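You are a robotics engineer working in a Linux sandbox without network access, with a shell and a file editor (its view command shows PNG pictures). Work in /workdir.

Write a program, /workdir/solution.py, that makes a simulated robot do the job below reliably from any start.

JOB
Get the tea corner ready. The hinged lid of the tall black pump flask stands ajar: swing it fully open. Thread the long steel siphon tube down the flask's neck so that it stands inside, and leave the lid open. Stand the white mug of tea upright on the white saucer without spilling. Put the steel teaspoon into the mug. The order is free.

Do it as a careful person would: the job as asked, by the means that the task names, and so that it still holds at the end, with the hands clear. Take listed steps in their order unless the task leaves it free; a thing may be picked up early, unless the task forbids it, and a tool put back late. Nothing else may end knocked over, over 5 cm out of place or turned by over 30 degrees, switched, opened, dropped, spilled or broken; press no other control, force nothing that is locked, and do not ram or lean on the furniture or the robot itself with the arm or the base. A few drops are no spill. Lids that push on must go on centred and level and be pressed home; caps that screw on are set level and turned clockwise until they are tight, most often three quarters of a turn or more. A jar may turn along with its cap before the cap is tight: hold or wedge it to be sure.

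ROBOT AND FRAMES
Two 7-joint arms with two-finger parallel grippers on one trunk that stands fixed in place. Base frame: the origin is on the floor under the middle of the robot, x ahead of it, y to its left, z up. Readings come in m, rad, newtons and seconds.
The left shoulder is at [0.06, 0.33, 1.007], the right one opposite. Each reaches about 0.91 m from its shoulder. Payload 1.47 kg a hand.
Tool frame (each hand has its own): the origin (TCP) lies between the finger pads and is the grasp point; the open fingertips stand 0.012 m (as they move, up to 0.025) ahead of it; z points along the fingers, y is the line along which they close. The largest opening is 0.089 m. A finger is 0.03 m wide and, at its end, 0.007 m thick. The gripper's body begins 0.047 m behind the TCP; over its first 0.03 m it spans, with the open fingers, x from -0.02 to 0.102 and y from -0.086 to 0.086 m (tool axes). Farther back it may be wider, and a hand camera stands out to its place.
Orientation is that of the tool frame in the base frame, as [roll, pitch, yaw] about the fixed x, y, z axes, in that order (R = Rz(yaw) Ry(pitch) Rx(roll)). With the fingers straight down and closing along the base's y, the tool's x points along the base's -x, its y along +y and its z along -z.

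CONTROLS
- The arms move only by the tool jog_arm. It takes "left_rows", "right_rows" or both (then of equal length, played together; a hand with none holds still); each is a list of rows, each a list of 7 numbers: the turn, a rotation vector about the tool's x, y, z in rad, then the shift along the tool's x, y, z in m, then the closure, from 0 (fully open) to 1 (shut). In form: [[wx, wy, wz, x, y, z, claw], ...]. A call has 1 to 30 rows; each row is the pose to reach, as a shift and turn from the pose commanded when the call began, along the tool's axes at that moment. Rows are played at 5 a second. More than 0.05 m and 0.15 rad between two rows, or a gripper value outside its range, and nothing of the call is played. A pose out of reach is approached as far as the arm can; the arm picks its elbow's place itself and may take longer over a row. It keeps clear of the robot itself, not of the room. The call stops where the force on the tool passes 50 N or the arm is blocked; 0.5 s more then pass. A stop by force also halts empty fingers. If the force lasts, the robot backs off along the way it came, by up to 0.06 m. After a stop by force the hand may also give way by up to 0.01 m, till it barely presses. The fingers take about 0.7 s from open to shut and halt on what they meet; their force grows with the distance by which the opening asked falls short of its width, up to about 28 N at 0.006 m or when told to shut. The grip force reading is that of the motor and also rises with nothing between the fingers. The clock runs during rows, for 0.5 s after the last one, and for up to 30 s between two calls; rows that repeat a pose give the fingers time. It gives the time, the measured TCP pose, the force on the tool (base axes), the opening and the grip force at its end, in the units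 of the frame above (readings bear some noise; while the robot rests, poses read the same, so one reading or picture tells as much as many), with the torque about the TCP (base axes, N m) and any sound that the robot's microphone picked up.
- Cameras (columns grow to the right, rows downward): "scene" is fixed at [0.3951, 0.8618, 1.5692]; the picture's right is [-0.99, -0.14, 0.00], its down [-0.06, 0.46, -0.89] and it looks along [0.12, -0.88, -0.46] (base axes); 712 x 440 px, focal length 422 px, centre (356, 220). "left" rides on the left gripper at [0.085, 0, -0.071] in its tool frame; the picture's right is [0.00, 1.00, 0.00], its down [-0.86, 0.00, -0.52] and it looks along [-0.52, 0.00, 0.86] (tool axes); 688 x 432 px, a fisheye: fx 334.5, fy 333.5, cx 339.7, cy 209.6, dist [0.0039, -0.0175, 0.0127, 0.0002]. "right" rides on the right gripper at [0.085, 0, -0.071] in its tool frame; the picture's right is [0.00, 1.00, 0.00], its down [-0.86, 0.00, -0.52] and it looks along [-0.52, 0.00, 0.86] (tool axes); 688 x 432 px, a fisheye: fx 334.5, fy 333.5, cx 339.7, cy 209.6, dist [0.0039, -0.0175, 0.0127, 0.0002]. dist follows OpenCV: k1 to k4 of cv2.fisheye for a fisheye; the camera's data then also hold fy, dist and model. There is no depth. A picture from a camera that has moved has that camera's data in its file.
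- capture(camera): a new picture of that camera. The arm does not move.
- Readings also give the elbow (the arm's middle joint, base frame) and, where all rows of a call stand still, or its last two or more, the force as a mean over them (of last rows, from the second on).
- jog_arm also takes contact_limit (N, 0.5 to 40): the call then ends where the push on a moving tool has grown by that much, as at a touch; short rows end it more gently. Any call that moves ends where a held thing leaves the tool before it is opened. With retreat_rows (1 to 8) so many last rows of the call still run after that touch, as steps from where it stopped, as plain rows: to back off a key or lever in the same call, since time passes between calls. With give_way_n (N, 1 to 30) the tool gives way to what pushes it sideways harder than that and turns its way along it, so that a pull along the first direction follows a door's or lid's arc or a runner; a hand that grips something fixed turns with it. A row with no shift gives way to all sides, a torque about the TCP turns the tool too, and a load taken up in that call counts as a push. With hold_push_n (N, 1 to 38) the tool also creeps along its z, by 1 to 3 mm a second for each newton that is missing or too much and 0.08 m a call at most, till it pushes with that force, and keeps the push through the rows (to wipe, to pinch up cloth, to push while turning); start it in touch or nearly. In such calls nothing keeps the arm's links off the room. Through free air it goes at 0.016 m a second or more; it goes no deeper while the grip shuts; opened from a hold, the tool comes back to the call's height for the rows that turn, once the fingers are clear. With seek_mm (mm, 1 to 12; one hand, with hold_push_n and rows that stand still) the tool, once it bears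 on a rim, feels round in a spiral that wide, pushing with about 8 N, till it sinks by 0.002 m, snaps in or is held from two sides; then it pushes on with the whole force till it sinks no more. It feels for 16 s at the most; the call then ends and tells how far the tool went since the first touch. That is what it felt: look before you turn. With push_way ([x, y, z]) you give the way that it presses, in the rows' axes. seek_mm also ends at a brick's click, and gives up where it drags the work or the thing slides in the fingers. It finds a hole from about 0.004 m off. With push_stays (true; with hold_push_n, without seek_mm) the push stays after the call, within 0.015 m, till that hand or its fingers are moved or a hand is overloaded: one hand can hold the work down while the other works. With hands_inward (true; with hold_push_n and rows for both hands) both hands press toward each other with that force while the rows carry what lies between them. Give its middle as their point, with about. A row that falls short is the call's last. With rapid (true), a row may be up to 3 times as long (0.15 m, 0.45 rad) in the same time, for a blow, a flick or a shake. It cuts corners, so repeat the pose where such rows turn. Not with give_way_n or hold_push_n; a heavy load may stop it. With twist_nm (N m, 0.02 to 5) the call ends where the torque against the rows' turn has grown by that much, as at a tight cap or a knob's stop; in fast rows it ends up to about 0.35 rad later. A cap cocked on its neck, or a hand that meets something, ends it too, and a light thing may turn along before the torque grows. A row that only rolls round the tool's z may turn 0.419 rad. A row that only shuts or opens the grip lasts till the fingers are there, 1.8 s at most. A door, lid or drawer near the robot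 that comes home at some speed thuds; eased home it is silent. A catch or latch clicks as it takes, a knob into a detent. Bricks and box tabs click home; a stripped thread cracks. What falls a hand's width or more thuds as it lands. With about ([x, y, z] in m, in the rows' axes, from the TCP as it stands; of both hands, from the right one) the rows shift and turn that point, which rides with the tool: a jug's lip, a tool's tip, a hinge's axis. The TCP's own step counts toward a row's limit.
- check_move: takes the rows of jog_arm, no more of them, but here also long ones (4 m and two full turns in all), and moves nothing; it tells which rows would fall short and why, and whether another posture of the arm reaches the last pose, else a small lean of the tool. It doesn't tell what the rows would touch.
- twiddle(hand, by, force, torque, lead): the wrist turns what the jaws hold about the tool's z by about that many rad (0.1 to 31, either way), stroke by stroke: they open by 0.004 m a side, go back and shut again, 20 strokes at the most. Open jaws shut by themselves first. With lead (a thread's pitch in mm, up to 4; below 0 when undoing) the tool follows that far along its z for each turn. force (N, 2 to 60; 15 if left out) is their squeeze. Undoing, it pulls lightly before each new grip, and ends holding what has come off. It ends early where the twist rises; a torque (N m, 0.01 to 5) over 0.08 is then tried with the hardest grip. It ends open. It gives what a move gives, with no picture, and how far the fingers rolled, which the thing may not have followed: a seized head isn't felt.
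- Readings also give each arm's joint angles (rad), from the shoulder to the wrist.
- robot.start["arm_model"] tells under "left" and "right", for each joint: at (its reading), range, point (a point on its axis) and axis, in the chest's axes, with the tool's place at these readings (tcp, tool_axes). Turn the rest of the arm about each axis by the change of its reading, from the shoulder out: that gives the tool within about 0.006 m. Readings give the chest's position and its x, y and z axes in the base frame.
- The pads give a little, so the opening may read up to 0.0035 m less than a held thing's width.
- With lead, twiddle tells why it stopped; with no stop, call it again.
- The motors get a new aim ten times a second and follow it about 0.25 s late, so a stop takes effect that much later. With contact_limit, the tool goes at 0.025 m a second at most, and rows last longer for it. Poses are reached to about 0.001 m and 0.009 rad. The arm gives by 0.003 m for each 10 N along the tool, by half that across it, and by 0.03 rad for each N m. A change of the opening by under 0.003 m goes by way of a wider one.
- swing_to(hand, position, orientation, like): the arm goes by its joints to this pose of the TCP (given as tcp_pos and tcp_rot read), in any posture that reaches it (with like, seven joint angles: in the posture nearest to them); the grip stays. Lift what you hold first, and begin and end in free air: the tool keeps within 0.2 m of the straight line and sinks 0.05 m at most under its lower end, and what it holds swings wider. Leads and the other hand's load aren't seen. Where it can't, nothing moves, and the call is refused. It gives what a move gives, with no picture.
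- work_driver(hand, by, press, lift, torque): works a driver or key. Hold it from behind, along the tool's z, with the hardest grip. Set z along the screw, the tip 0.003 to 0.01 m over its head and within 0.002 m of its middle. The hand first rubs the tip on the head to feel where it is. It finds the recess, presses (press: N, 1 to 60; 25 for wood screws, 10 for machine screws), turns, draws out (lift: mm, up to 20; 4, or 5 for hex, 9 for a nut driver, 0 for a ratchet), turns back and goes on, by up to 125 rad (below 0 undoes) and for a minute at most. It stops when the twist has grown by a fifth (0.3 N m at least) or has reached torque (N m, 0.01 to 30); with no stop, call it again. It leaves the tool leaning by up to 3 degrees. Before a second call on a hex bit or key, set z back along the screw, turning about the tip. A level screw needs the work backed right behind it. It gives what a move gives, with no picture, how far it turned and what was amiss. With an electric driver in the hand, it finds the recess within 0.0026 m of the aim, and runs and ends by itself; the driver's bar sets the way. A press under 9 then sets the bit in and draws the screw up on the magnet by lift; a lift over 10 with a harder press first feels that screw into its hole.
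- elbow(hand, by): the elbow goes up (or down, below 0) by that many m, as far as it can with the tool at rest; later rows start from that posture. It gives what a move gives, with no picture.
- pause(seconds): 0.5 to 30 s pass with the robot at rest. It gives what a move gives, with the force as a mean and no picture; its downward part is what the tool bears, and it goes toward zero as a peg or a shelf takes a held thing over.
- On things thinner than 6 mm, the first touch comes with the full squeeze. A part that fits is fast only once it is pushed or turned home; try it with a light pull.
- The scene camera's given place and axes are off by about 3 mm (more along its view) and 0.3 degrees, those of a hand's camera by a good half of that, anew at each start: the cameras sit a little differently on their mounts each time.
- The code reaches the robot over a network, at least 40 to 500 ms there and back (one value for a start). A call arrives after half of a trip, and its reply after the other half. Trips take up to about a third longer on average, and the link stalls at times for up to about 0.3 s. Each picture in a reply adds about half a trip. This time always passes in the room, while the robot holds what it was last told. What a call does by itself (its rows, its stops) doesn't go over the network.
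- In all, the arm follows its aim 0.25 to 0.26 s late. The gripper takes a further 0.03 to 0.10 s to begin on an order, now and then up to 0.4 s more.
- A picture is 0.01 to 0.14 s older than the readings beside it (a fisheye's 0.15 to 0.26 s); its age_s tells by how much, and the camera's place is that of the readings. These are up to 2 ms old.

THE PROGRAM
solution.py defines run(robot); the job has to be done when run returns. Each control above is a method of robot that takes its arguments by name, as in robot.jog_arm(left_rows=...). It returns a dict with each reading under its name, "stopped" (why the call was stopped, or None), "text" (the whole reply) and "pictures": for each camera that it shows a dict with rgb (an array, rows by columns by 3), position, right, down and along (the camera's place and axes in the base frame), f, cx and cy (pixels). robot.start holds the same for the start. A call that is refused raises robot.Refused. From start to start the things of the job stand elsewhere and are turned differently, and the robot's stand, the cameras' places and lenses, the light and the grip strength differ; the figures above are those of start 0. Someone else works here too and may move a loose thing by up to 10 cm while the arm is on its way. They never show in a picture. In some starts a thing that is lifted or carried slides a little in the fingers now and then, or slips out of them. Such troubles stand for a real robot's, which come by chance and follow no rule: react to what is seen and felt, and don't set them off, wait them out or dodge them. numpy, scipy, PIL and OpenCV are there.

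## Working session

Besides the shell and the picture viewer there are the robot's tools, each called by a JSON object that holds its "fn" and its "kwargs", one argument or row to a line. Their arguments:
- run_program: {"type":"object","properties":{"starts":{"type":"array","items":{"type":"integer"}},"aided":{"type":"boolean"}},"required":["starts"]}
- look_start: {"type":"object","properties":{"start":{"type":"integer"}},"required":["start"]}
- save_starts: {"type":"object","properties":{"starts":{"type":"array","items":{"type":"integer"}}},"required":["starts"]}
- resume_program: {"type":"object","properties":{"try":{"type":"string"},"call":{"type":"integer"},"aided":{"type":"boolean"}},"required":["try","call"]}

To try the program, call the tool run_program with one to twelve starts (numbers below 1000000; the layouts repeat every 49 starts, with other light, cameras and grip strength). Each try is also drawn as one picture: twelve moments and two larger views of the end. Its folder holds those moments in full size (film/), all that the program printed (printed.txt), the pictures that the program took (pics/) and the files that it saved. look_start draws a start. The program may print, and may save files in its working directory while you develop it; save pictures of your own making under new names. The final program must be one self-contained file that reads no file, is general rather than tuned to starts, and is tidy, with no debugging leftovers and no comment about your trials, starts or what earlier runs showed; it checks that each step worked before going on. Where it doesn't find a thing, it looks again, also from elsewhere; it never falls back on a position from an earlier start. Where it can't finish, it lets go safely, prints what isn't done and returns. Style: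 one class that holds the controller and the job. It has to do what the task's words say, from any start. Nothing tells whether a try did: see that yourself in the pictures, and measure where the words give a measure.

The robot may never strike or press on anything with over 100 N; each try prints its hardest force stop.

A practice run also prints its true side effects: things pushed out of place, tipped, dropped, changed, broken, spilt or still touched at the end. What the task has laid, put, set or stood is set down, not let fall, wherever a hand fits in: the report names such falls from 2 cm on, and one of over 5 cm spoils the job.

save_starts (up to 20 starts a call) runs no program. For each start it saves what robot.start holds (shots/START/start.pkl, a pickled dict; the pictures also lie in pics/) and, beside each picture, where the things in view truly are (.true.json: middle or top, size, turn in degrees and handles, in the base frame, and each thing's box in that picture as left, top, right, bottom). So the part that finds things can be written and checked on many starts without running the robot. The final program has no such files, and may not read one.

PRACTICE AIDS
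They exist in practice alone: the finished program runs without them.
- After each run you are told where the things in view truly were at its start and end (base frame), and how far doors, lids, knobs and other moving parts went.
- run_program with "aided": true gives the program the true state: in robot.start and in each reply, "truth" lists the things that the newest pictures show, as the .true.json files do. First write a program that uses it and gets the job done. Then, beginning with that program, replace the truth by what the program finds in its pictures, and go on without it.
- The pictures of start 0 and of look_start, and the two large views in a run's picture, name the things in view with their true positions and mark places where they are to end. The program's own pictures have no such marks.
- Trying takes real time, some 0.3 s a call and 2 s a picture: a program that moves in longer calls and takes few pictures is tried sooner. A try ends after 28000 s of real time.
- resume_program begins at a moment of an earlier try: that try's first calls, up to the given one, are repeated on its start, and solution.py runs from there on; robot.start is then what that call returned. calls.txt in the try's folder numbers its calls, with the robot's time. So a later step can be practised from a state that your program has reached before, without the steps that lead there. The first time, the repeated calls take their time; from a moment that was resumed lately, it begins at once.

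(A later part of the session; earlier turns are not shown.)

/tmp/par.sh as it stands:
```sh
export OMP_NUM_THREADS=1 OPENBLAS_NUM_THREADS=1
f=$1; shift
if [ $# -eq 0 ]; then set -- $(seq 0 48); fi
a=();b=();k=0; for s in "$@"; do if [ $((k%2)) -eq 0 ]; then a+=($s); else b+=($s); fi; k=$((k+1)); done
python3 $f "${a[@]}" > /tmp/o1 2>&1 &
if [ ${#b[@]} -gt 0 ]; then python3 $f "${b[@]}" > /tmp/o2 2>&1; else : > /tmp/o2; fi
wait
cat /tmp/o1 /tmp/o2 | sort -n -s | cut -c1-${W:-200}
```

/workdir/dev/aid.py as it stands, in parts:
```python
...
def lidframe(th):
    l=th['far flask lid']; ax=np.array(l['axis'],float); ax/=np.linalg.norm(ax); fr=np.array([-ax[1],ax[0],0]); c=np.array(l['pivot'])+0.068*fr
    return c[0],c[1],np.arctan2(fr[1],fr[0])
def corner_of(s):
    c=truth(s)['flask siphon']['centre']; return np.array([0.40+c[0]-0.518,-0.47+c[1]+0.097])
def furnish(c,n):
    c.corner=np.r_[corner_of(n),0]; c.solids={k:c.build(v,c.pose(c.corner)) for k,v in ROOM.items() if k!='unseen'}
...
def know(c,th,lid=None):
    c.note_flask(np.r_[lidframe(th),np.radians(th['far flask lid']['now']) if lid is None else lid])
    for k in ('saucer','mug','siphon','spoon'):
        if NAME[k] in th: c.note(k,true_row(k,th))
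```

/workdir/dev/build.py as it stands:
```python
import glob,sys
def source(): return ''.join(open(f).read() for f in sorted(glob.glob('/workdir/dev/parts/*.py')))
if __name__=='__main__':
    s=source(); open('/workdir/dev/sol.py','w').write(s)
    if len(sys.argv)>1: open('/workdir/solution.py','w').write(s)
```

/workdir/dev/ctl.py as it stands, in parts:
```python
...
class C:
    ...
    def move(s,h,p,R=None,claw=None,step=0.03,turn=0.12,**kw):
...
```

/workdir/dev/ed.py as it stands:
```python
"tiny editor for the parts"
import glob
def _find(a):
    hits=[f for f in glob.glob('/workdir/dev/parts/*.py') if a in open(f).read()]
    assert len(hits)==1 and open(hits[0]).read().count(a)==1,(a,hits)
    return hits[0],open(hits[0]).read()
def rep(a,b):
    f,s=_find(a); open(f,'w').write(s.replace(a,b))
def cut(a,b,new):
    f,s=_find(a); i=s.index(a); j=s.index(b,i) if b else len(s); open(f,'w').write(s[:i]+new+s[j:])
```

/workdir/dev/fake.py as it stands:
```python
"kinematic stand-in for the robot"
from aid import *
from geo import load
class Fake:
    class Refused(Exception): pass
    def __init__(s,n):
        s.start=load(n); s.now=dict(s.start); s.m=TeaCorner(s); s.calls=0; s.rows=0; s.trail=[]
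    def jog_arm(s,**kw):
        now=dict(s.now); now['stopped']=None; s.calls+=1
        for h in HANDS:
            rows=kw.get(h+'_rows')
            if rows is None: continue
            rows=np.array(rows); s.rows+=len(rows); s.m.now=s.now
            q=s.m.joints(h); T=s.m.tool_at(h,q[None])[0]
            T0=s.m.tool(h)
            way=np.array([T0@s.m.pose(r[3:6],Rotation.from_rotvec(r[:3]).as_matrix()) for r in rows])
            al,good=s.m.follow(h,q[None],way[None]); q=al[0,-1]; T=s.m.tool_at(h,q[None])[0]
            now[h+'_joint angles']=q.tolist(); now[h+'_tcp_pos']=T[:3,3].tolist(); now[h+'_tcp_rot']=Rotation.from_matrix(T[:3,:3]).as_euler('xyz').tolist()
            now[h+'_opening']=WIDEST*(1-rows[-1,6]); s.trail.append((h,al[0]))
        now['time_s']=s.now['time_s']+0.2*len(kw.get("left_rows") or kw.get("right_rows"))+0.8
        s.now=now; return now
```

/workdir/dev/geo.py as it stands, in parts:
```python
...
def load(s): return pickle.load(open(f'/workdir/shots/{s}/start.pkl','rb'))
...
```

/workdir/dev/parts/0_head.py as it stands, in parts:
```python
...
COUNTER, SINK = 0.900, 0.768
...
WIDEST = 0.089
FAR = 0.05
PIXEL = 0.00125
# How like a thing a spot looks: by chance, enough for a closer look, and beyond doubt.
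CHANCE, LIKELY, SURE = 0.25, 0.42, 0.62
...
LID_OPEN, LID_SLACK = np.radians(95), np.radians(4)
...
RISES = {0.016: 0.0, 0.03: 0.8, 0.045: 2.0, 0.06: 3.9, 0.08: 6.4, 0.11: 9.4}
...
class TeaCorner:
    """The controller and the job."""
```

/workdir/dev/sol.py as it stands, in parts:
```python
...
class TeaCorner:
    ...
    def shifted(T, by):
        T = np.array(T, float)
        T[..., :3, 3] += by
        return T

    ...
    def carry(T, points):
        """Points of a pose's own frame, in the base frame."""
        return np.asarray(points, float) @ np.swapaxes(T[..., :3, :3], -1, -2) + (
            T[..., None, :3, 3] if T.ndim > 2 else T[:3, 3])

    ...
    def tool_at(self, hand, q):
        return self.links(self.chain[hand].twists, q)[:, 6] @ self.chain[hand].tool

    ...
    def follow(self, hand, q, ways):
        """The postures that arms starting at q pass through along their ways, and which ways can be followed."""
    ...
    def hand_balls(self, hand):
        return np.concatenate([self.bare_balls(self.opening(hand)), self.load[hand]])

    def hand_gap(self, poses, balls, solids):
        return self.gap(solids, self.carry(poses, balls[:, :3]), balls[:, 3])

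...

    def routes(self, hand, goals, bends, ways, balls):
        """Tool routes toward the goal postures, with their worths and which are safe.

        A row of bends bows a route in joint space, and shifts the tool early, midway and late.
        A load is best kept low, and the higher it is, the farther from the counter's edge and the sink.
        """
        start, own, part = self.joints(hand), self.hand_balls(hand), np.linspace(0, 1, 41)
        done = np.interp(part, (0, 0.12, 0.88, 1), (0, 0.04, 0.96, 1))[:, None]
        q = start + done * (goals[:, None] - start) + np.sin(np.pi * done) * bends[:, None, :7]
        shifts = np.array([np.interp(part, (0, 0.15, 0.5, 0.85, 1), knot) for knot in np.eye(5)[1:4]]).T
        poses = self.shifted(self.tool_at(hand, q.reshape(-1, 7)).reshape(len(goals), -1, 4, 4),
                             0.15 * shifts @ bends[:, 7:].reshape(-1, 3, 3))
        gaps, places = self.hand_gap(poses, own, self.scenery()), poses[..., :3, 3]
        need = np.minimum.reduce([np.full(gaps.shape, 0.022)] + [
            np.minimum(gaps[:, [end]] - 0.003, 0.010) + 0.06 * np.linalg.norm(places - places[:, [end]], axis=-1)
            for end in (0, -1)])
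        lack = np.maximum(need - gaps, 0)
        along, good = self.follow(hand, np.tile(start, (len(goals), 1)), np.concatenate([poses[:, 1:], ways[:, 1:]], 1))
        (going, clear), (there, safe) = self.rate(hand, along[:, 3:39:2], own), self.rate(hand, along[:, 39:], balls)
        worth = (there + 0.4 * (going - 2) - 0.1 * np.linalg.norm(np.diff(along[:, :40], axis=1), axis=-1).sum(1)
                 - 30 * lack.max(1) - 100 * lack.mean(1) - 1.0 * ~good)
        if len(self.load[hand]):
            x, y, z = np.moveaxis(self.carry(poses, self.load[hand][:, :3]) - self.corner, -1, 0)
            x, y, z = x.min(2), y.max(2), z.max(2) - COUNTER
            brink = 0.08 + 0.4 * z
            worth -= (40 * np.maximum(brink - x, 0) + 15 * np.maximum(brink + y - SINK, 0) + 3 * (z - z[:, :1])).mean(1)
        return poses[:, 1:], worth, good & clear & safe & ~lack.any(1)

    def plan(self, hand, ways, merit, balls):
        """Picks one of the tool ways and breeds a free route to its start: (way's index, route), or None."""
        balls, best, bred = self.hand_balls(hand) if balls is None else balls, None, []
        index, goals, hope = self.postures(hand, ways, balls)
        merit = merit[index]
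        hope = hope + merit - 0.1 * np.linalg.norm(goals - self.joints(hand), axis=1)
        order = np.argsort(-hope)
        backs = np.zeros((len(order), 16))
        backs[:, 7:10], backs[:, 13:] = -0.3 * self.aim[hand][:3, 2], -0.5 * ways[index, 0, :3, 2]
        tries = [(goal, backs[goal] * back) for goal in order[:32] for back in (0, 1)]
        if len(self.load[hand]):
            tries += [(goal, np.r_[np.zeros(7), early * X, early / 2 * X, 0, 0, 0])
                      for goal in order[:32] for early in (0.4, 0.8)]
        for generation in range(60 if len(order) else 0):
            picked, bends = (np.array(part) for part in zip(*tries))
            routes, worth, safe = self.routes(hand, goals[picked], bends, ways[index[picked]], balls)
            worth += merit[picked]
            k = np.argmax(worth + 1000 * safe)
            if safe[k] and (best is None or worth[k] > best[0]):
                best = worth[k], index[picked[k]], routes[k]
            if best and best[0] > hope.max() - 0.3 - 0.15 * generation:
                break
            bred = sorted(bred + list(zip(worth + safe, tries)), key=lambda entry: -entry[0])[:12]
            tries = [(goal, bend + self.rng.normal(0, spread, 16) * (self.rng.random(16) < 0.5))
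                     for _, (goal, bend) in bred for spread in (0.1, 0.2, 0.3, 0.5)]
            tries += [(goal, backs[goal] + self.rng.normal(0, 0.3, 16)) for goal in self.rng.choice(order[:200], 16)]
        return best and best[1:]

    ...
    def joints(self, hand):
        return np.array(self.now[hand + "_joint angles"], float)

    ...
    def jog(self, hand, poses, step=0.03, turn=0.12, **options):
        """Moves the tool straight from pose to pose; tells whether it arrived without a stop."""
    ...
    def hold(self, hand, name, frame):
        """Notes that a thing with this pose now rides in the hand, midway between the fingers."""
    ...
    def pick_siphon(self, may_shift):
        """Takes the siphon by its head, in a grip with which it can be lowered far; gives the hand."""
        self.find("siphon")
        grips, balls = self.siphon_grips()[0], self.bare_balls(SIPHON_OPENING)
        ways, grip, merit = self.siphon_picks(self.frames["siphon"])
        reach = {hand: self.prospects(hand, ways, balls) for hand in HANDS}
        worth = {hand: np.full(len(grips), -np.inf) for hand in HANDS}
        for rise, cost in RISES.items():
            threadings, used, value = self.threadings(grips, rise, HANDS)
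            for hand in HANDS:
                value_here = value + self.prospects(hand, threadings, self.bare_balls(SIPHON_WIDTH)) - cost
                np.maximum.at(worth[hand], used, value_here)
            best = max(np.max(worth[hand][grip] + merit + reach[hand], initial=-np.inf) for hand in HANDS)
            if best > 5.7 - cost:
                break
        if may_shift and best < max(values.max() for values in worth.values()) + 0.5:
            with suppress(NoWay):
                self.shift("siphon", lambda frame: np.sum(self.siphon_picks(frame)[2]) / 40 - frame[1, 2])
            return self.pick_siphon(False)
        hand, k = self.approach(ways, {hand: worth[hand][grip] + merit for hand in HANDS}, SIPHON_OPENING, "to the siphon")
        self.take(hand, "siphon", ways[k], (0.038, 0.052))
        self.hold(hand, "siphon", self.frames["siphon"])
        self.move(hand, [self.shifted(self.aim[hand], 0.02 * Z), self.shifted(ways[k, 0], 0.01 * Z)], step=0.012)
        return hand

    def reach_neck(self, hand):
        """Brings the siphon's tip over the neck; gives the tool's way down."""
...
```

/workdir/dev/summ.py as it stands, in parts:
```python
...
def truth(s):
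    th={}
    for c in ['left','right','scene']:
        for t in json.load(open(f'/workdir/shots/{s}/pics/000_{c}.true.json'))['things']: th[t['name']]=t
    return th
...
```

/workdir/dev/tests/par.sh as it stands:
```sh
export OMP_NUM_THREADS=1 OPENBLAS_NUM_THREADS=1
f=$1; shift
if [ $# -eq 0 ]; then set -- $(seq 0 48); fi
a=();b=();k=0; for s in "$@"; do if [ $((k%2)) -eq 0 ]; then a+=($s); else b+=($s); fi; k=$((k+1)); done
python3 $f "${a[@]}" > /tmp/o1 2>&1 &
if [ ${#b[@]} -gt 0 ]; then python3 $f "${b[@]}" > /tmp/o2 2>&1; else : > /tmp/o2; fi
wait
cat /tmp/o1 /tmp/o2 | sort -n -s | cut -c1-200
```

{"fn": "resume_program", "kwargs": {
  "try": "039_start1061",
  "call": 39,
  "aided": true
}}

```text
start 1061: the program ran to its end; ended at 117 s after 9 calls; force stops 0; side effects: none; picture: runs/040_start1061/film.png
truly, at the start (base frame, m): far flask lid middle [0.708, -0.241, 1.243], turned to 34.3 degrees (shut 0.0, open 95.0); flask siphon middle [0.418, -0.097, 0.915], turned 148.0 degrees; mug middle [0.6, 0.209, 0.945], turned 90.0 degrees; saucer middle [0.432, 0.206, 0.911], turned 95.0 degrees; teaspoon middle [0.388, 0.051, 0.907], turned 177.0 degrees; pump flask middle [0.71, -0.262, 1.046], turned 4.0 degrees; far flask pump middle [0.706, -0.214, 1.251], slid to -0.0 (shut 0.0, open 0.022); bottle cap middle [0.676, 0.064, 1.187], turned -140.0 degrees
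truly, at the end (base frame, m): far flask lid middle [0.702, -0.155, 1.263], turned to 95.0 degrees (shut 0.0, open 95.0); flask siphon middle [0.417, -0.135, 0.915], turned 92.0 degrees; mug middle [0.6, 0.209, 0.945], turned 90.0 degrees; saucer middle [0.432, 0.206, 0.911], turned 95.0 degrees; teaspoon middle [0.388, 0.051, 0.907], turned 177.0 degrees; pump flask middle [0.71, -0.262, 1.046], turned 4.0 degrees; far flask pump middle [0.701, -0.134, 1.243], slid to -0.0 (shut 0.0, open 0.022); water bottle middle [0.676, 0.064, 1.045], turned -140.0 degrees; bottle cap middle [0.676, 0.064, 1.187], turned -140.0 degrees
truly, parts that move: far flask lid turns from 0 (shut) to 95 (open) degrees: 34.3 at the start, 34.3 to 95 on the way, 95 at the end; far flask pump slides from 0 (shut) to 22 (open) mm: -0 at the start, -0 to -0 on the way, -0 at the end; soap bottle flip cap turns from 0 (shut) to 160 (open) degrees: 152 at the start, 152 to 152 on the way, 152 at the end; tap spout turns from 0 (shut) to 115 (open) degrees: 0 at the start, 0 to 0 on the way, 0 at the end; tap lever turns from 0 (shut) to 45 (open) degrees: -0 at the start, -0 to -0 on the way, -0 at the end; far window handle turns from 0 (shut) to 90 (open) degrees: 0 at the start, 0 to 0 on the way, 0 at the end
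left [-0.12   1.08   1.114] [[0.96, 0.08, -0.27], [0.09, -1.0, -0.0], [-0.27, -0.02, -0.96]] 0.0888
right [0.111 0.241 1.007] [[-0.01, -0.86, -0.5], [-1.0, 0.02, 0.0], [0.01, 0.5, -0.86]] 0.0
['time_s: 113.6', "right joints allow a turn about the tool's z of: [2.094, -4.363]", 'stopped in row 9 (right hand): the held thing left the tool; the commanded pose is now the measured one']
[(array([0.117, 0.335, 0.915]), 84, 92.0), (array([0.117, 0.335, 0.915]), 84, 92.0)]
[(array([0.117, 0.335, 0.915]), 84, 92.0), (array([0.117, 0.335, 0.915]), 84, 92.0)]
[(array([0.117, 0.335, 0.915]), 84, 92.0), (array([0.117, 0.335, 0.915]), 84, 92.0)]
```

{"fn": "resume_program", "kwargs": {
  "try": "039_start1067",
  "call": 41,
  "aided": true
}}

```text
start 1067: the program ran to its end; ended at 138 s after 9 calls; force stops 0; side effects: siphon on the floor; picture: runs/041_start1067/film.png
truly, at the start (base frame, m): far flask lid middle [0.675, -0.239, 1.243], turned to 34.3 degrees (shut 0.0, open 95.0); flask siphon middle [0.518, -0.147, 0.915], turned 148.0 degrees; mug middle [0.667, 0.172, 0.945], turned 69.0 degrees; saucer middle [0.466, 0.144, 0.911], turned -174.0 degrees; teaspoon middle [0.66, -0.002, 0.907], turned -104.0 degrees; pump flask middle [0.673, -0.218, 1.046], turned -174.0 degrees
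truly, at the end (base frame, m): far flask lid middle [0.684, -0.325, 1.263], turned to 95.0 degrees (shut 0.0, open 95.0); flask siphon middle [0.26, 0.138, 0.015], turned 26.0 degrees; mug middle [0.667, 0.172, 0.945], turned 69.0 degrees; saucer middle [0.466, 0.144, 0.911], turned -174.0 degrees; teaspoon middle [0.66, -0.002, 0.907], turned -104.0 degrees; far flask pump middle [0.686, -0.345, 1.243], slid to -0.0 (shut 0.0, open 0.022); pump flask middle [0.673, -0.218, 1.046], turned -174.0 degrees; bottle cap middle [0.776, 0.014, 1.187], turned -140.0 degrees
truly, parts that move: far flask lid turns from 0 (shut) to 95 (open) degrees: 34.3 at the start, 34.3 to 95 on the way, 95 at the end; soap bottle flip cap turns from 0 (shut) to 160 (open) degrees: 152 at the start, 152 to 152 on the way, 152 at the end; far window handle turns from 0 (shut) to 90 (open) degrees: 0 at the start, 0 to 0 on the way, 0 at the end; far flask pump slides from 0 (shut) to 22 (open) mm: -0 at the start, -0 to -0 on the way, -0 at the end
left [-0.13   0.825  1.069] [[0.96, -0.12, -0.24], [-0.12, -0.99, -0.0], [-0.24, 0.03, -0.97]] 0.089
right [0.094 0.218 1.195] [[-0.03, -0.87, 0.5], [-0.91, -0.19, -0.37], [0.41, -0.46, -0.78]] 0.0
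['time_s: 132.0', "right joints allow a turn about the tool's z of: [1.222, -5.061]", 'heard: thud, thud, thud, thud', 'stopped in row 16 (right hand): the held thing left the tool; the commanded pose is now the measured one']
[(array([-0.158,  0.647,  0.016]), 85, 30.0), (array([-0.135,  0.662,  0.015]), 84, -5.0)]
[(array([-0.108,  0.689,  0.015]), 84, -133.0), (array([-0.109,  0.687,  0.015]), 84, -133.0)]
[(array([-0.136,  0.661,  0.015]), 84, 15.0), (array([-0.142,  0.656,  0.015]), 84, 28.0)]
```

```bash
cd /workdir && cp dev/old/sol_039.py solution.py
```

```text
(no output)
```

```bash
cd /workdir && cp -r dev/parts dev/old/parts_039 && cat > dev/tests/t12.py <<'E'
"exposure of the carried siphon near the counter's edge; the state at the grip is cached"
import sys,os; sys.path.insert(0,'/workdir/dev')
from fake import *
class Stop(Exception): pass
class O(TeaCorner):
    def confirm(s,h): pass
    def check(s,n,h): pass
    def find(s,n,k=1): pass
    def watch(s): pass
    def ease(s,h,poses,limit,step=.005): s.move(h,poses); return 0.002
    def take(s,h,n,way,w):
        s.move(h,way); s.claw[h]=1-(w[0]+0.008)/WIDEST; s.jog(h,[s.aim[h]]); s.trail=[s.aim[h]]
        if w[0]>0.03: raise Stop(h,way)
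for s in [int(a) for a in sys.argv[1:]] or range(49):
    f=Fake(s%49); c=O(f); name='/tmp/t12_%d.pkl'%s
    if not os.path.exists(name):
        furnish(c,s%49); know(c,truth(s%49),LID_OPEN)
        try: c.pick_siphon(True)
        except Stop as e: pickle.dump(({k:v for k,v in c.__dict__.items() if k not in('robot','now')},{k:v for k,v in f.now.items() if k!='pictures'},e.args),open(name,'wb'))
    state,f.now,(h,way)=pickle.load(open(name,'rb')); c.__dict__.update(state); c.now=f.now; t0=time.process_time()
    c.hold(h,'siphon',c.frames['siphon'])
    if os.environ.get('OLD'): c.move(h,[c.shifted(c.aim[h],0.02*Z),c.shifted(way[0],0.01*Z)],step=0.012)
    else: c.move(h,[c.shifted(c.aim[h],0.02*Z)],step=0.008)
    try: w=c.reach_neck(h)
    except Trouble as e: print(s,'FAIL',e); continue
    P=c.carry(np.array(c.trail)@np.linalg.inv(c.grip),[-.03*Z])[:,0]-c.corner; hh=np.maximum(P[:,2]-.92,0); d=np.minimum(P[:,0],SINK-P[:,1])
    risk=1/(1+np.exp((d-.02-.3*hh)/(.015+.08*hh)))
    print(s,h[0],'r %.0f rows %d sum %.1f mean %.2f xmin %.2f cpu %.0f'%(1000*list(RISES)[10-len(w)],len(P),risk.sum(),risk.mean(),P[hh>.12,0].min(),time.process_time()-t0),flush=True)
E
cat > /tmp/sum12.sh <<'E'
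awk '/FAIL/{f++;print;next}{n++;r+=$4;rows+=$6;s+=$8;m+=$10;x+=$12;c+=$14}END{printf "n %d fail %d rise %.1f rows %.1f sum %.2f mean %.3f xmin %.3f cpu %.1f\n",n,f,r/n,rows/n,s/n,m/n,x/n,c/n}' $1
E
time OLD=1 bash dev/tests/par.sh dev/tests/t12.py > /tmp/r_old.txt; bash /tmp/sum12.sh /tmp/r_old.txt; awk '{printf "%s:%s/%s/%s ",$1,$6,$10,$12}' /tmp/r_old.txt
```

```text
n 49 fail 0 rise 31.8 rows 52.1 sum 5.99 mean 0.110 xmin 0.135 cpu 2.1
0:56/0.35/0.03 1:61/0.04/0.13 2:50/0.02/0.17 3:46/0.15/0.13 4:49/0.05/0.19 5:57/0.14/0.10 6:46/0.03/0.12 7:68/0.56/-0.03 8:60/0.37/0.05 9:44/0.02/0.15 10:54/0.07/0.18 11:56/0.08/0.16 12:41/0.34/0.08 13:43/0.05/0.13 14:43/0.11/0.14 15:49/0.04/0.19 16:55/0.05/0.16 17:55/0.07/0.13 18:52/0.15/0.13 19:51/0.03/0.14 20:63/0.07/0.15 21:55/0.02/0.17 22:48/0.16/0.07 23:56/0.05/0.16 24:63/0.04/0.16 25:46/0.31/0.08 26:49/0.02/0.21 27:54/0.02/0.25 28:47/0.21/0.08 29:56/0.06/0.12 30:49/0.12/0.13 31:77/0.40/0.03 32:58/0.02/0.24 33:42/0.04/0.14 34:50/0.02/0.14 35:54/0.04/0.14 36:46/0.03/0.17 37:54/0.04/0.20 38:45/0.24/0.09 39:45/0.05/0.15 40:55/0.25/0.09 41:50/0.08/0.16 42:45/0.11/0.14 43:41/0.06/0.17 44:54/0.04/0.10 45:58/0.02/0.23 46:46/0.03/0.15 47:61/0.08/0.07 48:48/0.04/0.13 
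real	1m33.363s
user	2m41.285s
sys	0m4.448s
```

```bash
cd /workdir && cat > /tmp/e5.py <<'E'
from ed import *
rep('''            tries += [(goal, np.r_[np.zeros(7), early * X, early / 2 * X, 0, 0, 0])
                      for goal in order[:32] for early in (0.4, 0.8)]
''','''            picked = np.repeat(order[:80], 6)
            tries += zip(picked, self.inland(hand, goals[picked]))
''')
rep('''    def routes(self, hand, goals, bends, ways, balls):
        """Tool routes toward the goal postures, with their worths and which are safe.

        A row of bends bows a route in joint space, and shifts the tool early, midway and late.
''','''    def courses(self, hand, goals, bends):
        """Tool poses toward the goal postures; a row of bends bows them in joint space and shifts them at three knots."""
        start, part = self.joints(hand), np.linspace(0, 1, 41)
        done = np.interp(part, (0, 0.12, 0.88, 1), (0, 0.04, 0.96, 1))[:, None]
        q = start + done * (goals[:, None] - start) + np.sin(np.pi * done) * bends[:, None, :7]
        shifts = np.array([np.interp(part, part[[0, *KNOTS, -1]], knot) for knot in np.eye(5)[1:4]]).T
        return self.shifted(self.tool_at(hand, q.reshape(-1, 7)).reshape(-1, len(part), 4, 4),
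                            0.15 * shifts @ bends[:, 7:].reshape(-1, 3, 3))

    def inland(self, hand, goals):
        """Bends that take a load, low at first, over random spots well inside the counter's edge."""
        rand, count = self.rng.uniform, len(goals)
        load = self.carry(self.courses(hand, goals, np.zeros((count, 16)))[:, KNOTS], self.load[hand][:, :3])
        shifts = self.corner + rand((0.16, 0.15, 0), (0.28, 0.6, 0), (count, 1, 3)) - load.mean(2)
        shifts[..., 2] = COUNTER + 0.04 - load[..., 2].min(2)
        shifts *= rand([(0.3, 0.7, 1), (0.9, 0.9, 0), (0, 0, 0)], [(1, 1, 1), (1, 1, 1), (1, 1, 0)], (count, 3, 3))
        return np.c_[np.zeros((count, 7)), shifts.reshape(-1, 9) / 0.15]

    def routes(self, hand, goals, bends, ways, balls):
        """Bent tool routes toward the goal postures, with their worths and which are safe.

''')
cut('''        start, own, part = self.joints(hand), self.hand_balls(hand), np.linspace(0, 1, 41)''','''        gaps, places = self.hand_gap(poses, own''','''        start, own, poses = self.joints(hand), self.hand_balls(hand), self.courses(hand, goals, bends)
''')
rep('''FAR = 0.05
''','''FAR = 0.05
KNOTS = [6, 20, 34]
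''')
rep('''        self.move(hand, [self.shifted(self.aim[hand], 0.02 * Z), self.shifted(ways[k, 0], 0.01 * Z)], step=0.012)
''','''        self.move(hand, [self.shifted(self.aim[hand], 0.02 * Z)], step=0.008)
''')
E
dev/py /tmp/e5.py; python3 dev/build.py; time bash dev/tests/par.sh dev/tests/t12.py > /tmp/r_1.txt; bash /tmp/sum12.sh /tmp/r_1.txt; awk '{printf "%s:%s/%s/%s ",$1,$6,$10,$12}' /tmp/r_1.txt; dev/py -c "
from aid import *
for s in (0,7,8,12,25,28,31,38,40,22): print(s,(np.array(lidframe(truth(s))[:2])-corner_of(s)).round(2),round(np.degrees(lidframe(truth(s))[2])),corner_of(s).round(2))"
```

```text
n 49 fail 0 rise 30.9 rows 49.8 sum 6.06 mean 0.113 xmin 0.159 cpu 2.8
0:56/0.07/0.16 1:54/0.04/0.20 2:40/0.02/0.22 3:44/0.17/0.08 4:45/0.02/0.19 5:49/0.12/0.09 6:50/0.02/0.19 7:44/0.27/0.10 8:41/0.25/0.08 9:56/0.02/0.17 10:48/0.03/0.18 11:75/0.54/-0.01 12:51/0.57/0.02 13:51/0.03/0.17 14:62/0.60/0.02 15:58/0.09/0.16 16:60/0.05/0.18 17:44/0.04/0.18 18:48/0.04/0.19 19:42/0.02/0.21 20:49/0.07/0.19 21:43/0.02/0.21 22:48/0.07/0.15 23:48/0.03/0.15 24:58/0.03/0.22 25:42/0.30/0.09 26:36/0.01/0.24 27:45/0.02/0.23 28:49/0.15/0.12 29:49/0.04/0.19 30:45/0.14/0.15 31:67/0.61/-0.03 32:74/0.04/0.21 33:47/0.03/0.21 34:45/0.01/0.27 35:46/0.02/0.25 36:48/0.01/0.23 37:49/0.01/0.21 38:42/0.23/0.09 39:41/0.05/0.20 40:51/0.17/0.12 41:56/0.05/0.19 42:44/0.13/0.08 43:50/0.04/0.14 44:50/0.03/0.20 45:48/0.08/0.13 46:54/0.05/0.19 47:51/0.06/0.15 48:45/0.01/0.24 0 [0.25 0.23] 81 [ 0.4  -0.47]
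7 [0.3  0.23] -78 [ 0.4  -0.47]
8 [0.26 0.29] -78 [ 0.35 -0.47]
12 [0.27 0.21] 87 [ 0.35 -0.47]
25 [0.24 0.32] 88 [ 0.3  -0.47]
28 [0.31 0.24] -49 [ 0.25 -0.47]
31 [0.32 0.27] -63 [ 0.4  -0.47]
38 [0.27 0.29] 96 [ 0.4  -0.52]
40 [0.27 0.33] -79 [ 0.3  -0.47]
22 [0.31 0.22] 163 [ 0.3  -0.52]
real	1m13.385s
user	2m3.383s
sys	0m10.435s
```

```bash
cd /workdir && cat > /tmp/d1.py <<'E'
import sys,os
from fake import *
class O(TeaCorner):
    g=0
    def routes(s,hand,goals,bends,ways,balls):
        r=TeaCorner.routes(s,hand,goals,bends,ways,balls)
        if s.g%6==0:
            poses=s.courses(hand,goals,bends); own=s.hand_balls(hand)
            print(' gen',s.g,len(goals),'safe',r[2].sum(),'best %.1f'%r[1].max(),'bestsafe %.1f'%np.max(r[1][r[2]],initial=-99),end='')
            if s.g==0: print({k:round((s.hand_gap(poses[64:],own,v).min(1)<0.005).mean(),2) for k,v in s.solids.items() if (s.hand_gap(poses[64:],own,v).min(1)<0.005).any()}.__repr__().replace('np.float64',''),'follow %.2f'%s.follow(hand,np.tile(s.joints(hand),(len(goals),1)),poses[:,1:])[1][64:].mean(),end='')
            print()
        s.g+=1; return r
    def postures(s,*a,**k):
        r=TeaCorner.postures(s,*a,**k); print(' postures',len(r[0]),'ways',len(a[1])); return r
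for s in map(int,sys.argv[1:]):
    f=Fake(s%49); c=O(f); state,f.now,(h,way)=pickle.load(open('/tmp/t12_%d.pkl'%s,'rb')); c.__dict__.update(state); c.now=f.now
    print(s,h,c.joints(h).round(1)); c.hold(h,'siphon',c.frames['siphon']); c.move(h,[c.shifted(c.aim[h],0.02*Z)],step=0.008)
    w=c.reach_neck(h); P=c.carry(np.array(c.trail)@np.linalg.inv(c.grip),[0*Z,-.21*Z])-c.corner; print(c.joints(h).round(1))
    for k in np.linspace(3,len(P)-1,7).astype(int): print('   head',P[k,0].round(2),'tip',P[k,1].round(2),'z',c.trail[k][:3,2].round(1))
E
CAP=9000 dev/py /tmp/d1.py 11 12 14 31
```

```text
11 right [-0.8 -0.1  0.8  2.4  0.9  1.1  1.1]
 postures 32 ways 14
 gen 0 256 safe 0 best -1.8 bestsafe -99.0{'counter': (0.06), 'walls': (0.31), 'bottles': (0.01), 'flask': (0.73), 'lid': (0.39), 'saucer': (0.03), 'mug': (0.02), 'spoon': (0.05)} follow 0.98
 gen 6 64 safe 0 best -1.8 bestsafe -99.0
 gen 12 64 safe 0 best -1.4 bestsafe -99.0
 gen 18 64 safe 0 best -0.9 bestsafe -99.0
 gen 24 64 safe 0 best -0.8 bestsafe -99.0
 gen 30 64 safe 0 best -0.7 bestsafe -99.0
 gen 36 64 safe 0 best -0.5 bestsafe -99.0
 gen 42 64 safe 0 best -0.6 bestsafe -99.0
 gen 48 64 safe 0 best -0.6 bestsafe -99.0
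 gen 54 64 safe 0 best -0.5 bestsafe -99.0
[-1.1 -0.8  0.6  2.2  2.   0.8 -1.4]
   head [0.12 0.28 0.94] tip [0.12 0.49 0.92] z [ 0.   0.6 -0.8]
   head [0.13 0.3  1.09] tip [0.11 0.51 1.1 ] z [-0.   0.7 -0.7]
   head [0.05 0.48 1.1 ] tip [-0.06  0.64  1.18] z [-0.2  0.9 -0.3]
   head [0.02 0.55 1.11] tip [-0.13  0.7   1.14] z [-0.   1.  -0.1]
   head [0.07 0.45 1.2 ] tip [0.   0.63 1.13] z [ 0.4  0.9 -0.1]
   head [0.08 0.24 1.32] tip [0.17 0.36 1.18] z [ 0.9  0.5 -0. ]
   head [0.21 0.13 1.35] tip [0.36 0.17 1.2 ] z [1.  0.2 0. ]
12 right [-0.8 -0.4  0.9  2.4  0.9  1.   1.1]
 postures 426 ways 83
 gen 0 544 safe 0 best -1.9 bestsafe -99.0{'counter': (0.09), 'walls': (0.11), 'cabinet': (0.06), 'bottles': (0.04), 'flask': (0.99), 'lid': (0.21), 'saucer': (0.23), 'mug': (0.06), 'spoon': (0.04)} follow 0.75
 gen 6 64 safe 1 best -1.7 bestsafe -5.6
 gen 12 64 safe 0 best -1.1 bestsafe -99.0
 gen 18 64 safe 0 best -0.6 bestsafe -99.0
 gen 24 64 safe 0 best -0.7 bestsafe -99.0
 gen 30 64 safe 0 best -0.6 bestsafe -99.0
 gen 36 64 safe 0 best -0.5 bestsafe -99.0
 gen 42 64 safe 0 best -0.6 bestsafe -99.0
 gen 48 64 safe 0 best -0.5 bestsafe -99.0
[-1.6 -1.   1.3  1.2 -0.4  1.3  1. ]
   head [0.12 0.28 0.94] tip [0.12 0.49 0.92] z [ 0.1  0.4 -0.9]
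   head [0.01 0.28 1.01] tip [-0.02  0.48  0.96] z [ 0.1  0.3 -1. ]
   head [0.03 0.23 1.05] tip [-0.06  0.38  0.93] z [ 0.1 -0.1 -1. ]
   head [0.07 0.21 1.15] tip [-0.02  0.28  0.98] z [ 0.2 -0.5 -0.8]
   head [0.09 0.28 1.3 ] tip [0.05 0.25 1.1 ] z [ 0.3 -0.9 -0.4]
   head [0.12 0.36 1.37] tip [0.12 0.28 1.17] z [ 0.4 -0.9 -0.1]
   head [0.24 0.32 1.38] tip [0.27 0.21 1.2 ] z [ 0.5 -0.9  0.1]
14 right [-0.3  0.   0.4  2.2  0.6  1.   1.3]
 postures 0 ways 0
 postures 0 ways 0
 postures 58 ways 6
 gen 0 412 safe 0 best -2.7 bestsafe -99.0{'counter': (0.28), 'walls': (0.3), 'flask': (0.67), 'lid': (0.89), 'saucer': (0.18), 'mug': (0.03), 'spoon': (0.34)} follow 0.86
 gen 6 64 safe 0 best -2.5 bestsafe -99.0
 gen 12 64 safe 0 best -2.7 bestsafe -99.0
 gen 18 64 safe 0 best -2.3 bestsafe -99.0
 gen 24 64 safe 0 best -2.2 bestsafe -99.0
 gen 30 64 safe 0 best -1.9 bestsafe -99.0
 gen 36 64 safe 0 best -1.4 bestsafe -99.0
 gen 42 64 safe 0 best -1.4 bestsafe -99.0
[-1.  -0.8  0.8  2.1  2.3  0.3 -1.4]
   head [0.12 0.28 0.94] tip [0.12 0.49 0.92] z [ 0.   0.5 -0.9]
   head [0.04 0.4  0.98] tip [0.   0.6  1.03] z [-0.   0.8 -0.6]
   head [0.05 0.41 1.07] tip [-0.01  0.6   1.13] z [ 0.4  0.9 -0.4]
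   head [0.06 0.31 1.15] tip [0.02 0.52 1.15] z [ 0.7  0.7 -0.2]
   head [0.06 0.21 1.25] tip [0.09 0.4  1.17] z [ 0.9  0.4 -0.1]
   head [0.04 0.1  1.37] tip [0.16 0.2  1.24] z [1.  0.1 0.1]
   head [0.17 0.14 1.34] tip [0.32 0.19 1.2 ] z [ 1.  -0.1  0.1]
31 right [ 0.1  0.   0.1  2.1  0.3  0.9 -1.5]
 postures 0 ways 0
 postures 0 ways 0
 postures 116 ways 54
 gen 0 544 safe 0 best -2.0 bestsafe -99.0{'counter': (0.3), 'walls': (0.12), 'cabinet': (0.01), 'bottles': (0.24), 'flask': (0.92), 'lid': (0.59), 'saucer': (0.02), 'mug': (0.08), 'spoon': (0.01)} follow 0.91
 gen 6 64 safe 0 best -1.6 bestsafe -99.0
 gen 12 64 safe 0 best -1.8 bestsafe -99.0
 gen 18 64 safe 0 best -1.7 bestsafe -99.0
 gen 24 64 safe 0 best -1.6 bestsafe -99.0
 gen 30 64 safe 0 best -1.4 bestsafe -99.0
 gen 36 64 safe 1 best -1.4 bestsafe -6.4
 gen 42 64 safe 0 best -1.8 bestsafe -99.0
 gen 48 64 safe 0 best -1.6 bestsafe -99.0
[-0.1 -0.   0.1  1.5  1.4  0.9  1.6]
   head [0.12 0.28 0.94] tip [0.12 0.49 0.92] z [ 0.   0.2 -1. ]
   head [0.04 0.38 1.04] tip [0.09 0.58 1.07] z [-0.3  0.5 -0.8]
   head [-0.04  0.49  1.15] tip [0.07 0.67 1.16] z [-0.5  0.8 -0.4]
   head [-0.01  0.49  1.23] tip [0.15 0.61 1.16] z [-0.3  0.9 -0.2]
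   head [0.06 0.41 1.3 ] tip [0.2  0.45 1.15] z [ 0.1  1.  -0.2]
   head [0.12 0.27 1.38] tip [0.19 0.29 1.19] z [ 0.5  0.8 -0.1]
   head [0.27 0.24 1.4 ] tip [0.32 0.27 1.2 ] z [ 0.7  0.7 -0.1]
```

```bash
cd /workdir && cat > /tmp/e6.py <<'E'
from ed import *
cut('''        shifts[..., 2] = COUNTER + 0.04''','''        return np.c_[np.zeros((count, 7))''','''        shifts *= rand([(0, 0.5, 0), (0.9, 0.9, 0), (0, 0, 0)], 1, (count, 3, 3))
        lowest = load[..., 2].min(2) - COUNTER - 0.04
        shifts[..., 2] = rand((0, 0.2, 1), (0.15, 1.1, 1.25), (count, 3)) * lowest[:, 2:] - lowest
''')
rep('rand((0.16, 0.15, 0), (0.28, 0.6, 0), (count, 1, 3))','rand((0.12, 0.1, 0), (0.28, 0.6, 0), (count, 1, 3))')
rep('- 30 * lack.max(1) - 100 * lack.mean(1)','- 80 * lack.max(1) - 250 * lack.mean(1)')
cut('''            x, y, z = np.moveaxis(self.carry(poses, self.load[hand][:, :3])''','''        return poses[:, 1:], worth''','''            x, y, z = np.moveaxis(self.carry(poses, self.load[hand][:, :3]) - self.corner - COUNTER * Z, -1, 0)
            brink = 1 - np.tanh((np.minimum(x, SINK - y) - 0.02 - 0.3 * z) / (0.05 + 0.2 * np.abs(z)))
            worth -= np.average(6 * brink + 3 * (z - z[:, :1]), 2, self.load[hand][:, 3]).mean(1)
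''')
E
dev/py /tmp/e6.py; python3 dev/build.py; time bash dev/tests/par.sh dev/tests/t12.py > /tmp/r_2.txt; bash /tmp/sum12.sh /tmp/r_2.txt; awk '{printf "%s:%s/%s/%s ",$1,$6,$10,$12}' /tmp/r_2.txt
```

```text
n 49 fail 0 rise 30.5 rows 51.2 sum 4.64 mean 0.088 xmin 0.169 cpu 2.5
0:47/0.22/0.10 1:48/0.07/0.18 2:51/0.02/0.23 3:55/0.10/0.14 4:45/0.01/0.23 5:52/0.03/0.15 6:50/0.03/0.23 7:79/0.47/0.04 8:56/0.21/0.08 9:43/0.01/0.22 10:51/0.10/0.13 11:55/0.09/0.17 12:40/0.13/0.13 13:56/0.05/0.20 14:51/0.21/0.11 15:52/0.07/0.17 16:50/0.03/0.22 17:47/0.04/0.17 18:48/0.02/0.17 19:49/0.02/0.23 20:54/0.04/0.21 21:79/0.03/0.18 22:59/0.03/0.19 23:45/0.03/0.17 24:55/0.04/0.21 25:42/0.62/-0.00 26:44/0.02/0.22 27:50/0.02/0.26 28:46/0.14/0.11 29:44/0.02/0.19 30:45/0.15/0.13 31:72/0.18/0.05 32:62/0.06/0.19 33:55/0.02/0.22 34:45/0.01/0.24 35:53/0.02/0.22 36:50/0.01/0.22 37:49/0.02/0.16 38:38/0.30/0.09 39:45/0.04/0.18 40:60/0.17/0.12 41:58/0.09/0.16 42:49/0.07/0.15 43:43/0.05/0.13 44:49/0.02/0.20 45:56/0.03/0.23 46:43/0.07/0.18 47:50/0.07/0.14 48:42/0.01/0.21 
real	1m3.241s
user	1m53.555s
sys	0m8.754s
```

```bash
cd /workdir && cat > /tmp/e7.py <<'E'
from ed import *
rep('''hope.max() - 0.3 - 0.15 * generation:''','''hope.max() - 0.3 - (0.04 if len(self.load[hand]) else 0.15) * generation:''')
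E
dev/py /tmp/e7.py; python3 dev/build.py; time bash dev/tests/par.sh dev/tests/t12.py > /tmp/r_3.txt; bash /tmp/sum12.sh /tmp/r_3.txt; awk '{printf "%s:%s/%s/%s ",$1,$6,$10,$12}' /tmp/r_3.txt; echo; CAP=6000 dev/py /tmp/d1.py 25 7 | grep -v "gen [1-5]"
```

```text
n 49 fail 0 rise 30.5 rows 50.4 sum 3.89 mean 0.073 xmin 0.186 cpu 4.6
0:55/0.20/0.07 1:49/0.03/0.22 2:47/0.01/0.24 3:49/0.11/0.15 4:37/0.00/0.25 5:51/0.02/0.17 6:42/0.01/0.22 7:79/0.47/0.04 8:60/0.28/0.07 9:42/0.00/0.23 10:47/0.08/0.16 11:53/0.06/0.18 12:39/0.07/0.13 13:50/0.02/0.20 14:50/0.18/0.10 15:55/0.04/0.19 16:50/0.03/0.22 17:47/0.02/0.16 18:48/0.02/0.19 19:51/0.01/0.25 20:53/0.03/0.22 21:79/0.03/0.18 22:62/0.03/0.22 23:50/0.02/0.20 24:50/0.03/0.24 25:43/0.56/0.01 26:38/0.01/0.24 27:48/0.01/0.27 28:49/0.11/0.15 29:47/0.01/0.24 30:37/0.13/0.12 31:72/0.11/0.10 32:58/0.03/0.23 33:52/0.01/0.23 34:48/0.01/0.28 35:52/0.01/0.27 36:45/0.01/0.23 37:51/0.01/0.17 38:39/0.23/0.11 39:48/0.06/0.20 40:52/0.17/0.12 41:54/0.07/0.18 42:47/0.05/0.18 43:44/0.04/0.18 44:51/0.03/0.25 45:52/0.02/0.25 46:65/0.01/0.18 47:45/0.05/0.16 48:38/0.01/0.25 
25 right [-0.7 -0.4  0.7  2.5  1.   1.2  1. ]
 postures 252 ways 95
 gen 0 544 safe 0 best -7.8 bestsafe -99.0{'counter': (0.01), 'walls': (0.29), 'cabinet': (0.7), 'bottles': (0.02), 'flask': (0.96), 'lid': (0.88), 'saucer': (0.02), 'mug': (0.0), 'spoon': (0.02)} follow 0.76
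 gen 6 64 safe 0 best -5.5 bestsafe -99.0
[-1.  -1.   0.8  1.5  0.1  1.6  1.9]
   head [0.12 0.28 0.94] tip [0.12 0.49 0.92] z [ 0.   0.6 -0.8]
   head [0.08 0.33 0.98] tip [0.16 0.52 0.96] z [ 0.1  0.6 -0.8]
   head [-0.01  0.41  1.02] tip [0.13 0.57 0.98] z [ 0.2  0.6 -0.8]
   head [0.01 0.44 1.14] tip [0.13 0.6  1.08] z [ 0.3  0.4 -0.9]
   head [0.04 0.41 1.23] tip [0.16 0.56 1.14] z [ 0.5  0.1 -0.9]
   head [0.05 0.37 1.32] tip [0.18 0.47 1.2 ] z [ 0.5 -0.3 -0.8]
   head [0.09 0.3  1.34] tip [0.24 0.32 1.2 ] z [ 0.5 -0.7 -0.5]
7 right [-0.1  0.   0.3  2.1  0.1  1.  -1.4]
 postures 0 ways 0
 postures 0 ways 0
 postures 141 ways 77
 gen 0 544 safe 0 best -4.8 bestsafe -99.0{'counter': (0.02), 'walls': (0.15), 'cabinet': (0.16), 'bottles': (0.15), 'flask': (0.79), 'lid': (0.6), 'saucer': (0.01), 'mug': (0.02), 'spoon': (0.01)} follow 0.80
 gen 6 64 safe 0 best -4.0 bestsafe -99.0
[-0.2 -0.2  0.1  1.7  1.3  1.   1.3]
   head [0.12 0.28 0.94] tip [0.12 0.49 0.92] z [ 0.   0.1 -1. ]
   head [0.08 0.46 0.95] tip [0.16 0.65 0.99] z [-0.1  0.4 -0.9]
   head [0.02 0.57 1.  ] tip [0.19 0.69 1.03] z [-0.1  0.7 -0.7]
   head [0.01 0.58 1.09] tip [0.22 0.61 1.04] z [-0.1  0.9 -0.5]
   head [0.05 0.48 1.23] tip [0.22 0.46 1.1 ] z [ 0.2  0.9 -0.3]
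   head [0.05 0.32 1.35] tip [0.17 0.27 1.19] z [ 0.5  0.9 -0.2]
   head [0.21 0.28 1.38] tip [0.3  0.23 1.2 ] z [ 0.6  0.8 -0.2]
real	1m59.571s
user	3m34.143s
sys	0m11.444s
```

```bash
cd /workdir && ls dev dev/parts dev/tests && wc -l dev/parts/*.py solution.py && cat dev/tests/par.sh && diff -rq dev/parts dev/old/parts_039
```

```text
dev:
__pycache__
aid.py
build.py
calls.py
collect.py
ctl.py
div.py
ds.py
ed.py
endpics.py
evalv.py
exp_drag.py
exp_mug.py
exp_seat.py
exp_where.py
fake.py
fitf.py
fitw.py
geo.py
grips.py
kin.py
lg
lg.py
logged.py
mont.py
old
oracle.py
ov.py
parts
py
show.py
slips.py
sol.py
sparse.py
stub.py
summ.py
tests
vt.py
w_mug.npy
w_siphon.npy
w_spoon.npy

dev/parts:
0_head.py
1_core.py
2a_sight.py
2b_things.py
2c_flask.py
2d_track.py
3a_take.py
3b_job.py

dev/tests:
par.sh
t10.py
t11.py
t12.py
t2.py
t3.py
t4.py
t5.py
t6.py
t7.py
t8.py
t9.py
   121 dev/parts/0_head.py
   481 dev/parts/1_core.py
   127 dev/parts/2a_sight.py
   165 dev/parts/2b_things.py
    52 dev/parts/2c_flask.py
   105 dev/parts/2d_track.py
    56 dev/parts/3a_take.py
   528 dev/parts/3b_job.py
  1622 solution.py
  3257 total
export OMP_NUM_THREADS=1 OPENBLAS_NUM_THREADS=1
f=$1; shift
if [ $# -eq 0 ]; then set -- $(seq 0 48); fi
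a=();b=();k=0; for s in "$@"; do if [ $((k%2)) -eq 0 ]; then a+=($s); else b+=($s); fi; k=$((k+1)); done
python3 $f "${a[@]}" > /tmp/o1 2>&1 &
if [ ${#b[@]} -gt 0 ]; then python3 $f "${b[@]}" > /tmp/o2 2>&1; else : > /tmp/o2; fi
wait
cat /tmp/o1 /tmp/o2 | sort -n -s | cut -c1-200
Files dev/parts/0_head.py and dev/old/parts_039/0_head.py differ
Files dev/parts/1_core.py and dev/old/parts_039/1_core.py differ
Files dev/parts/3b_job.py and dev/old/parts_039/3b_job.py differ
```

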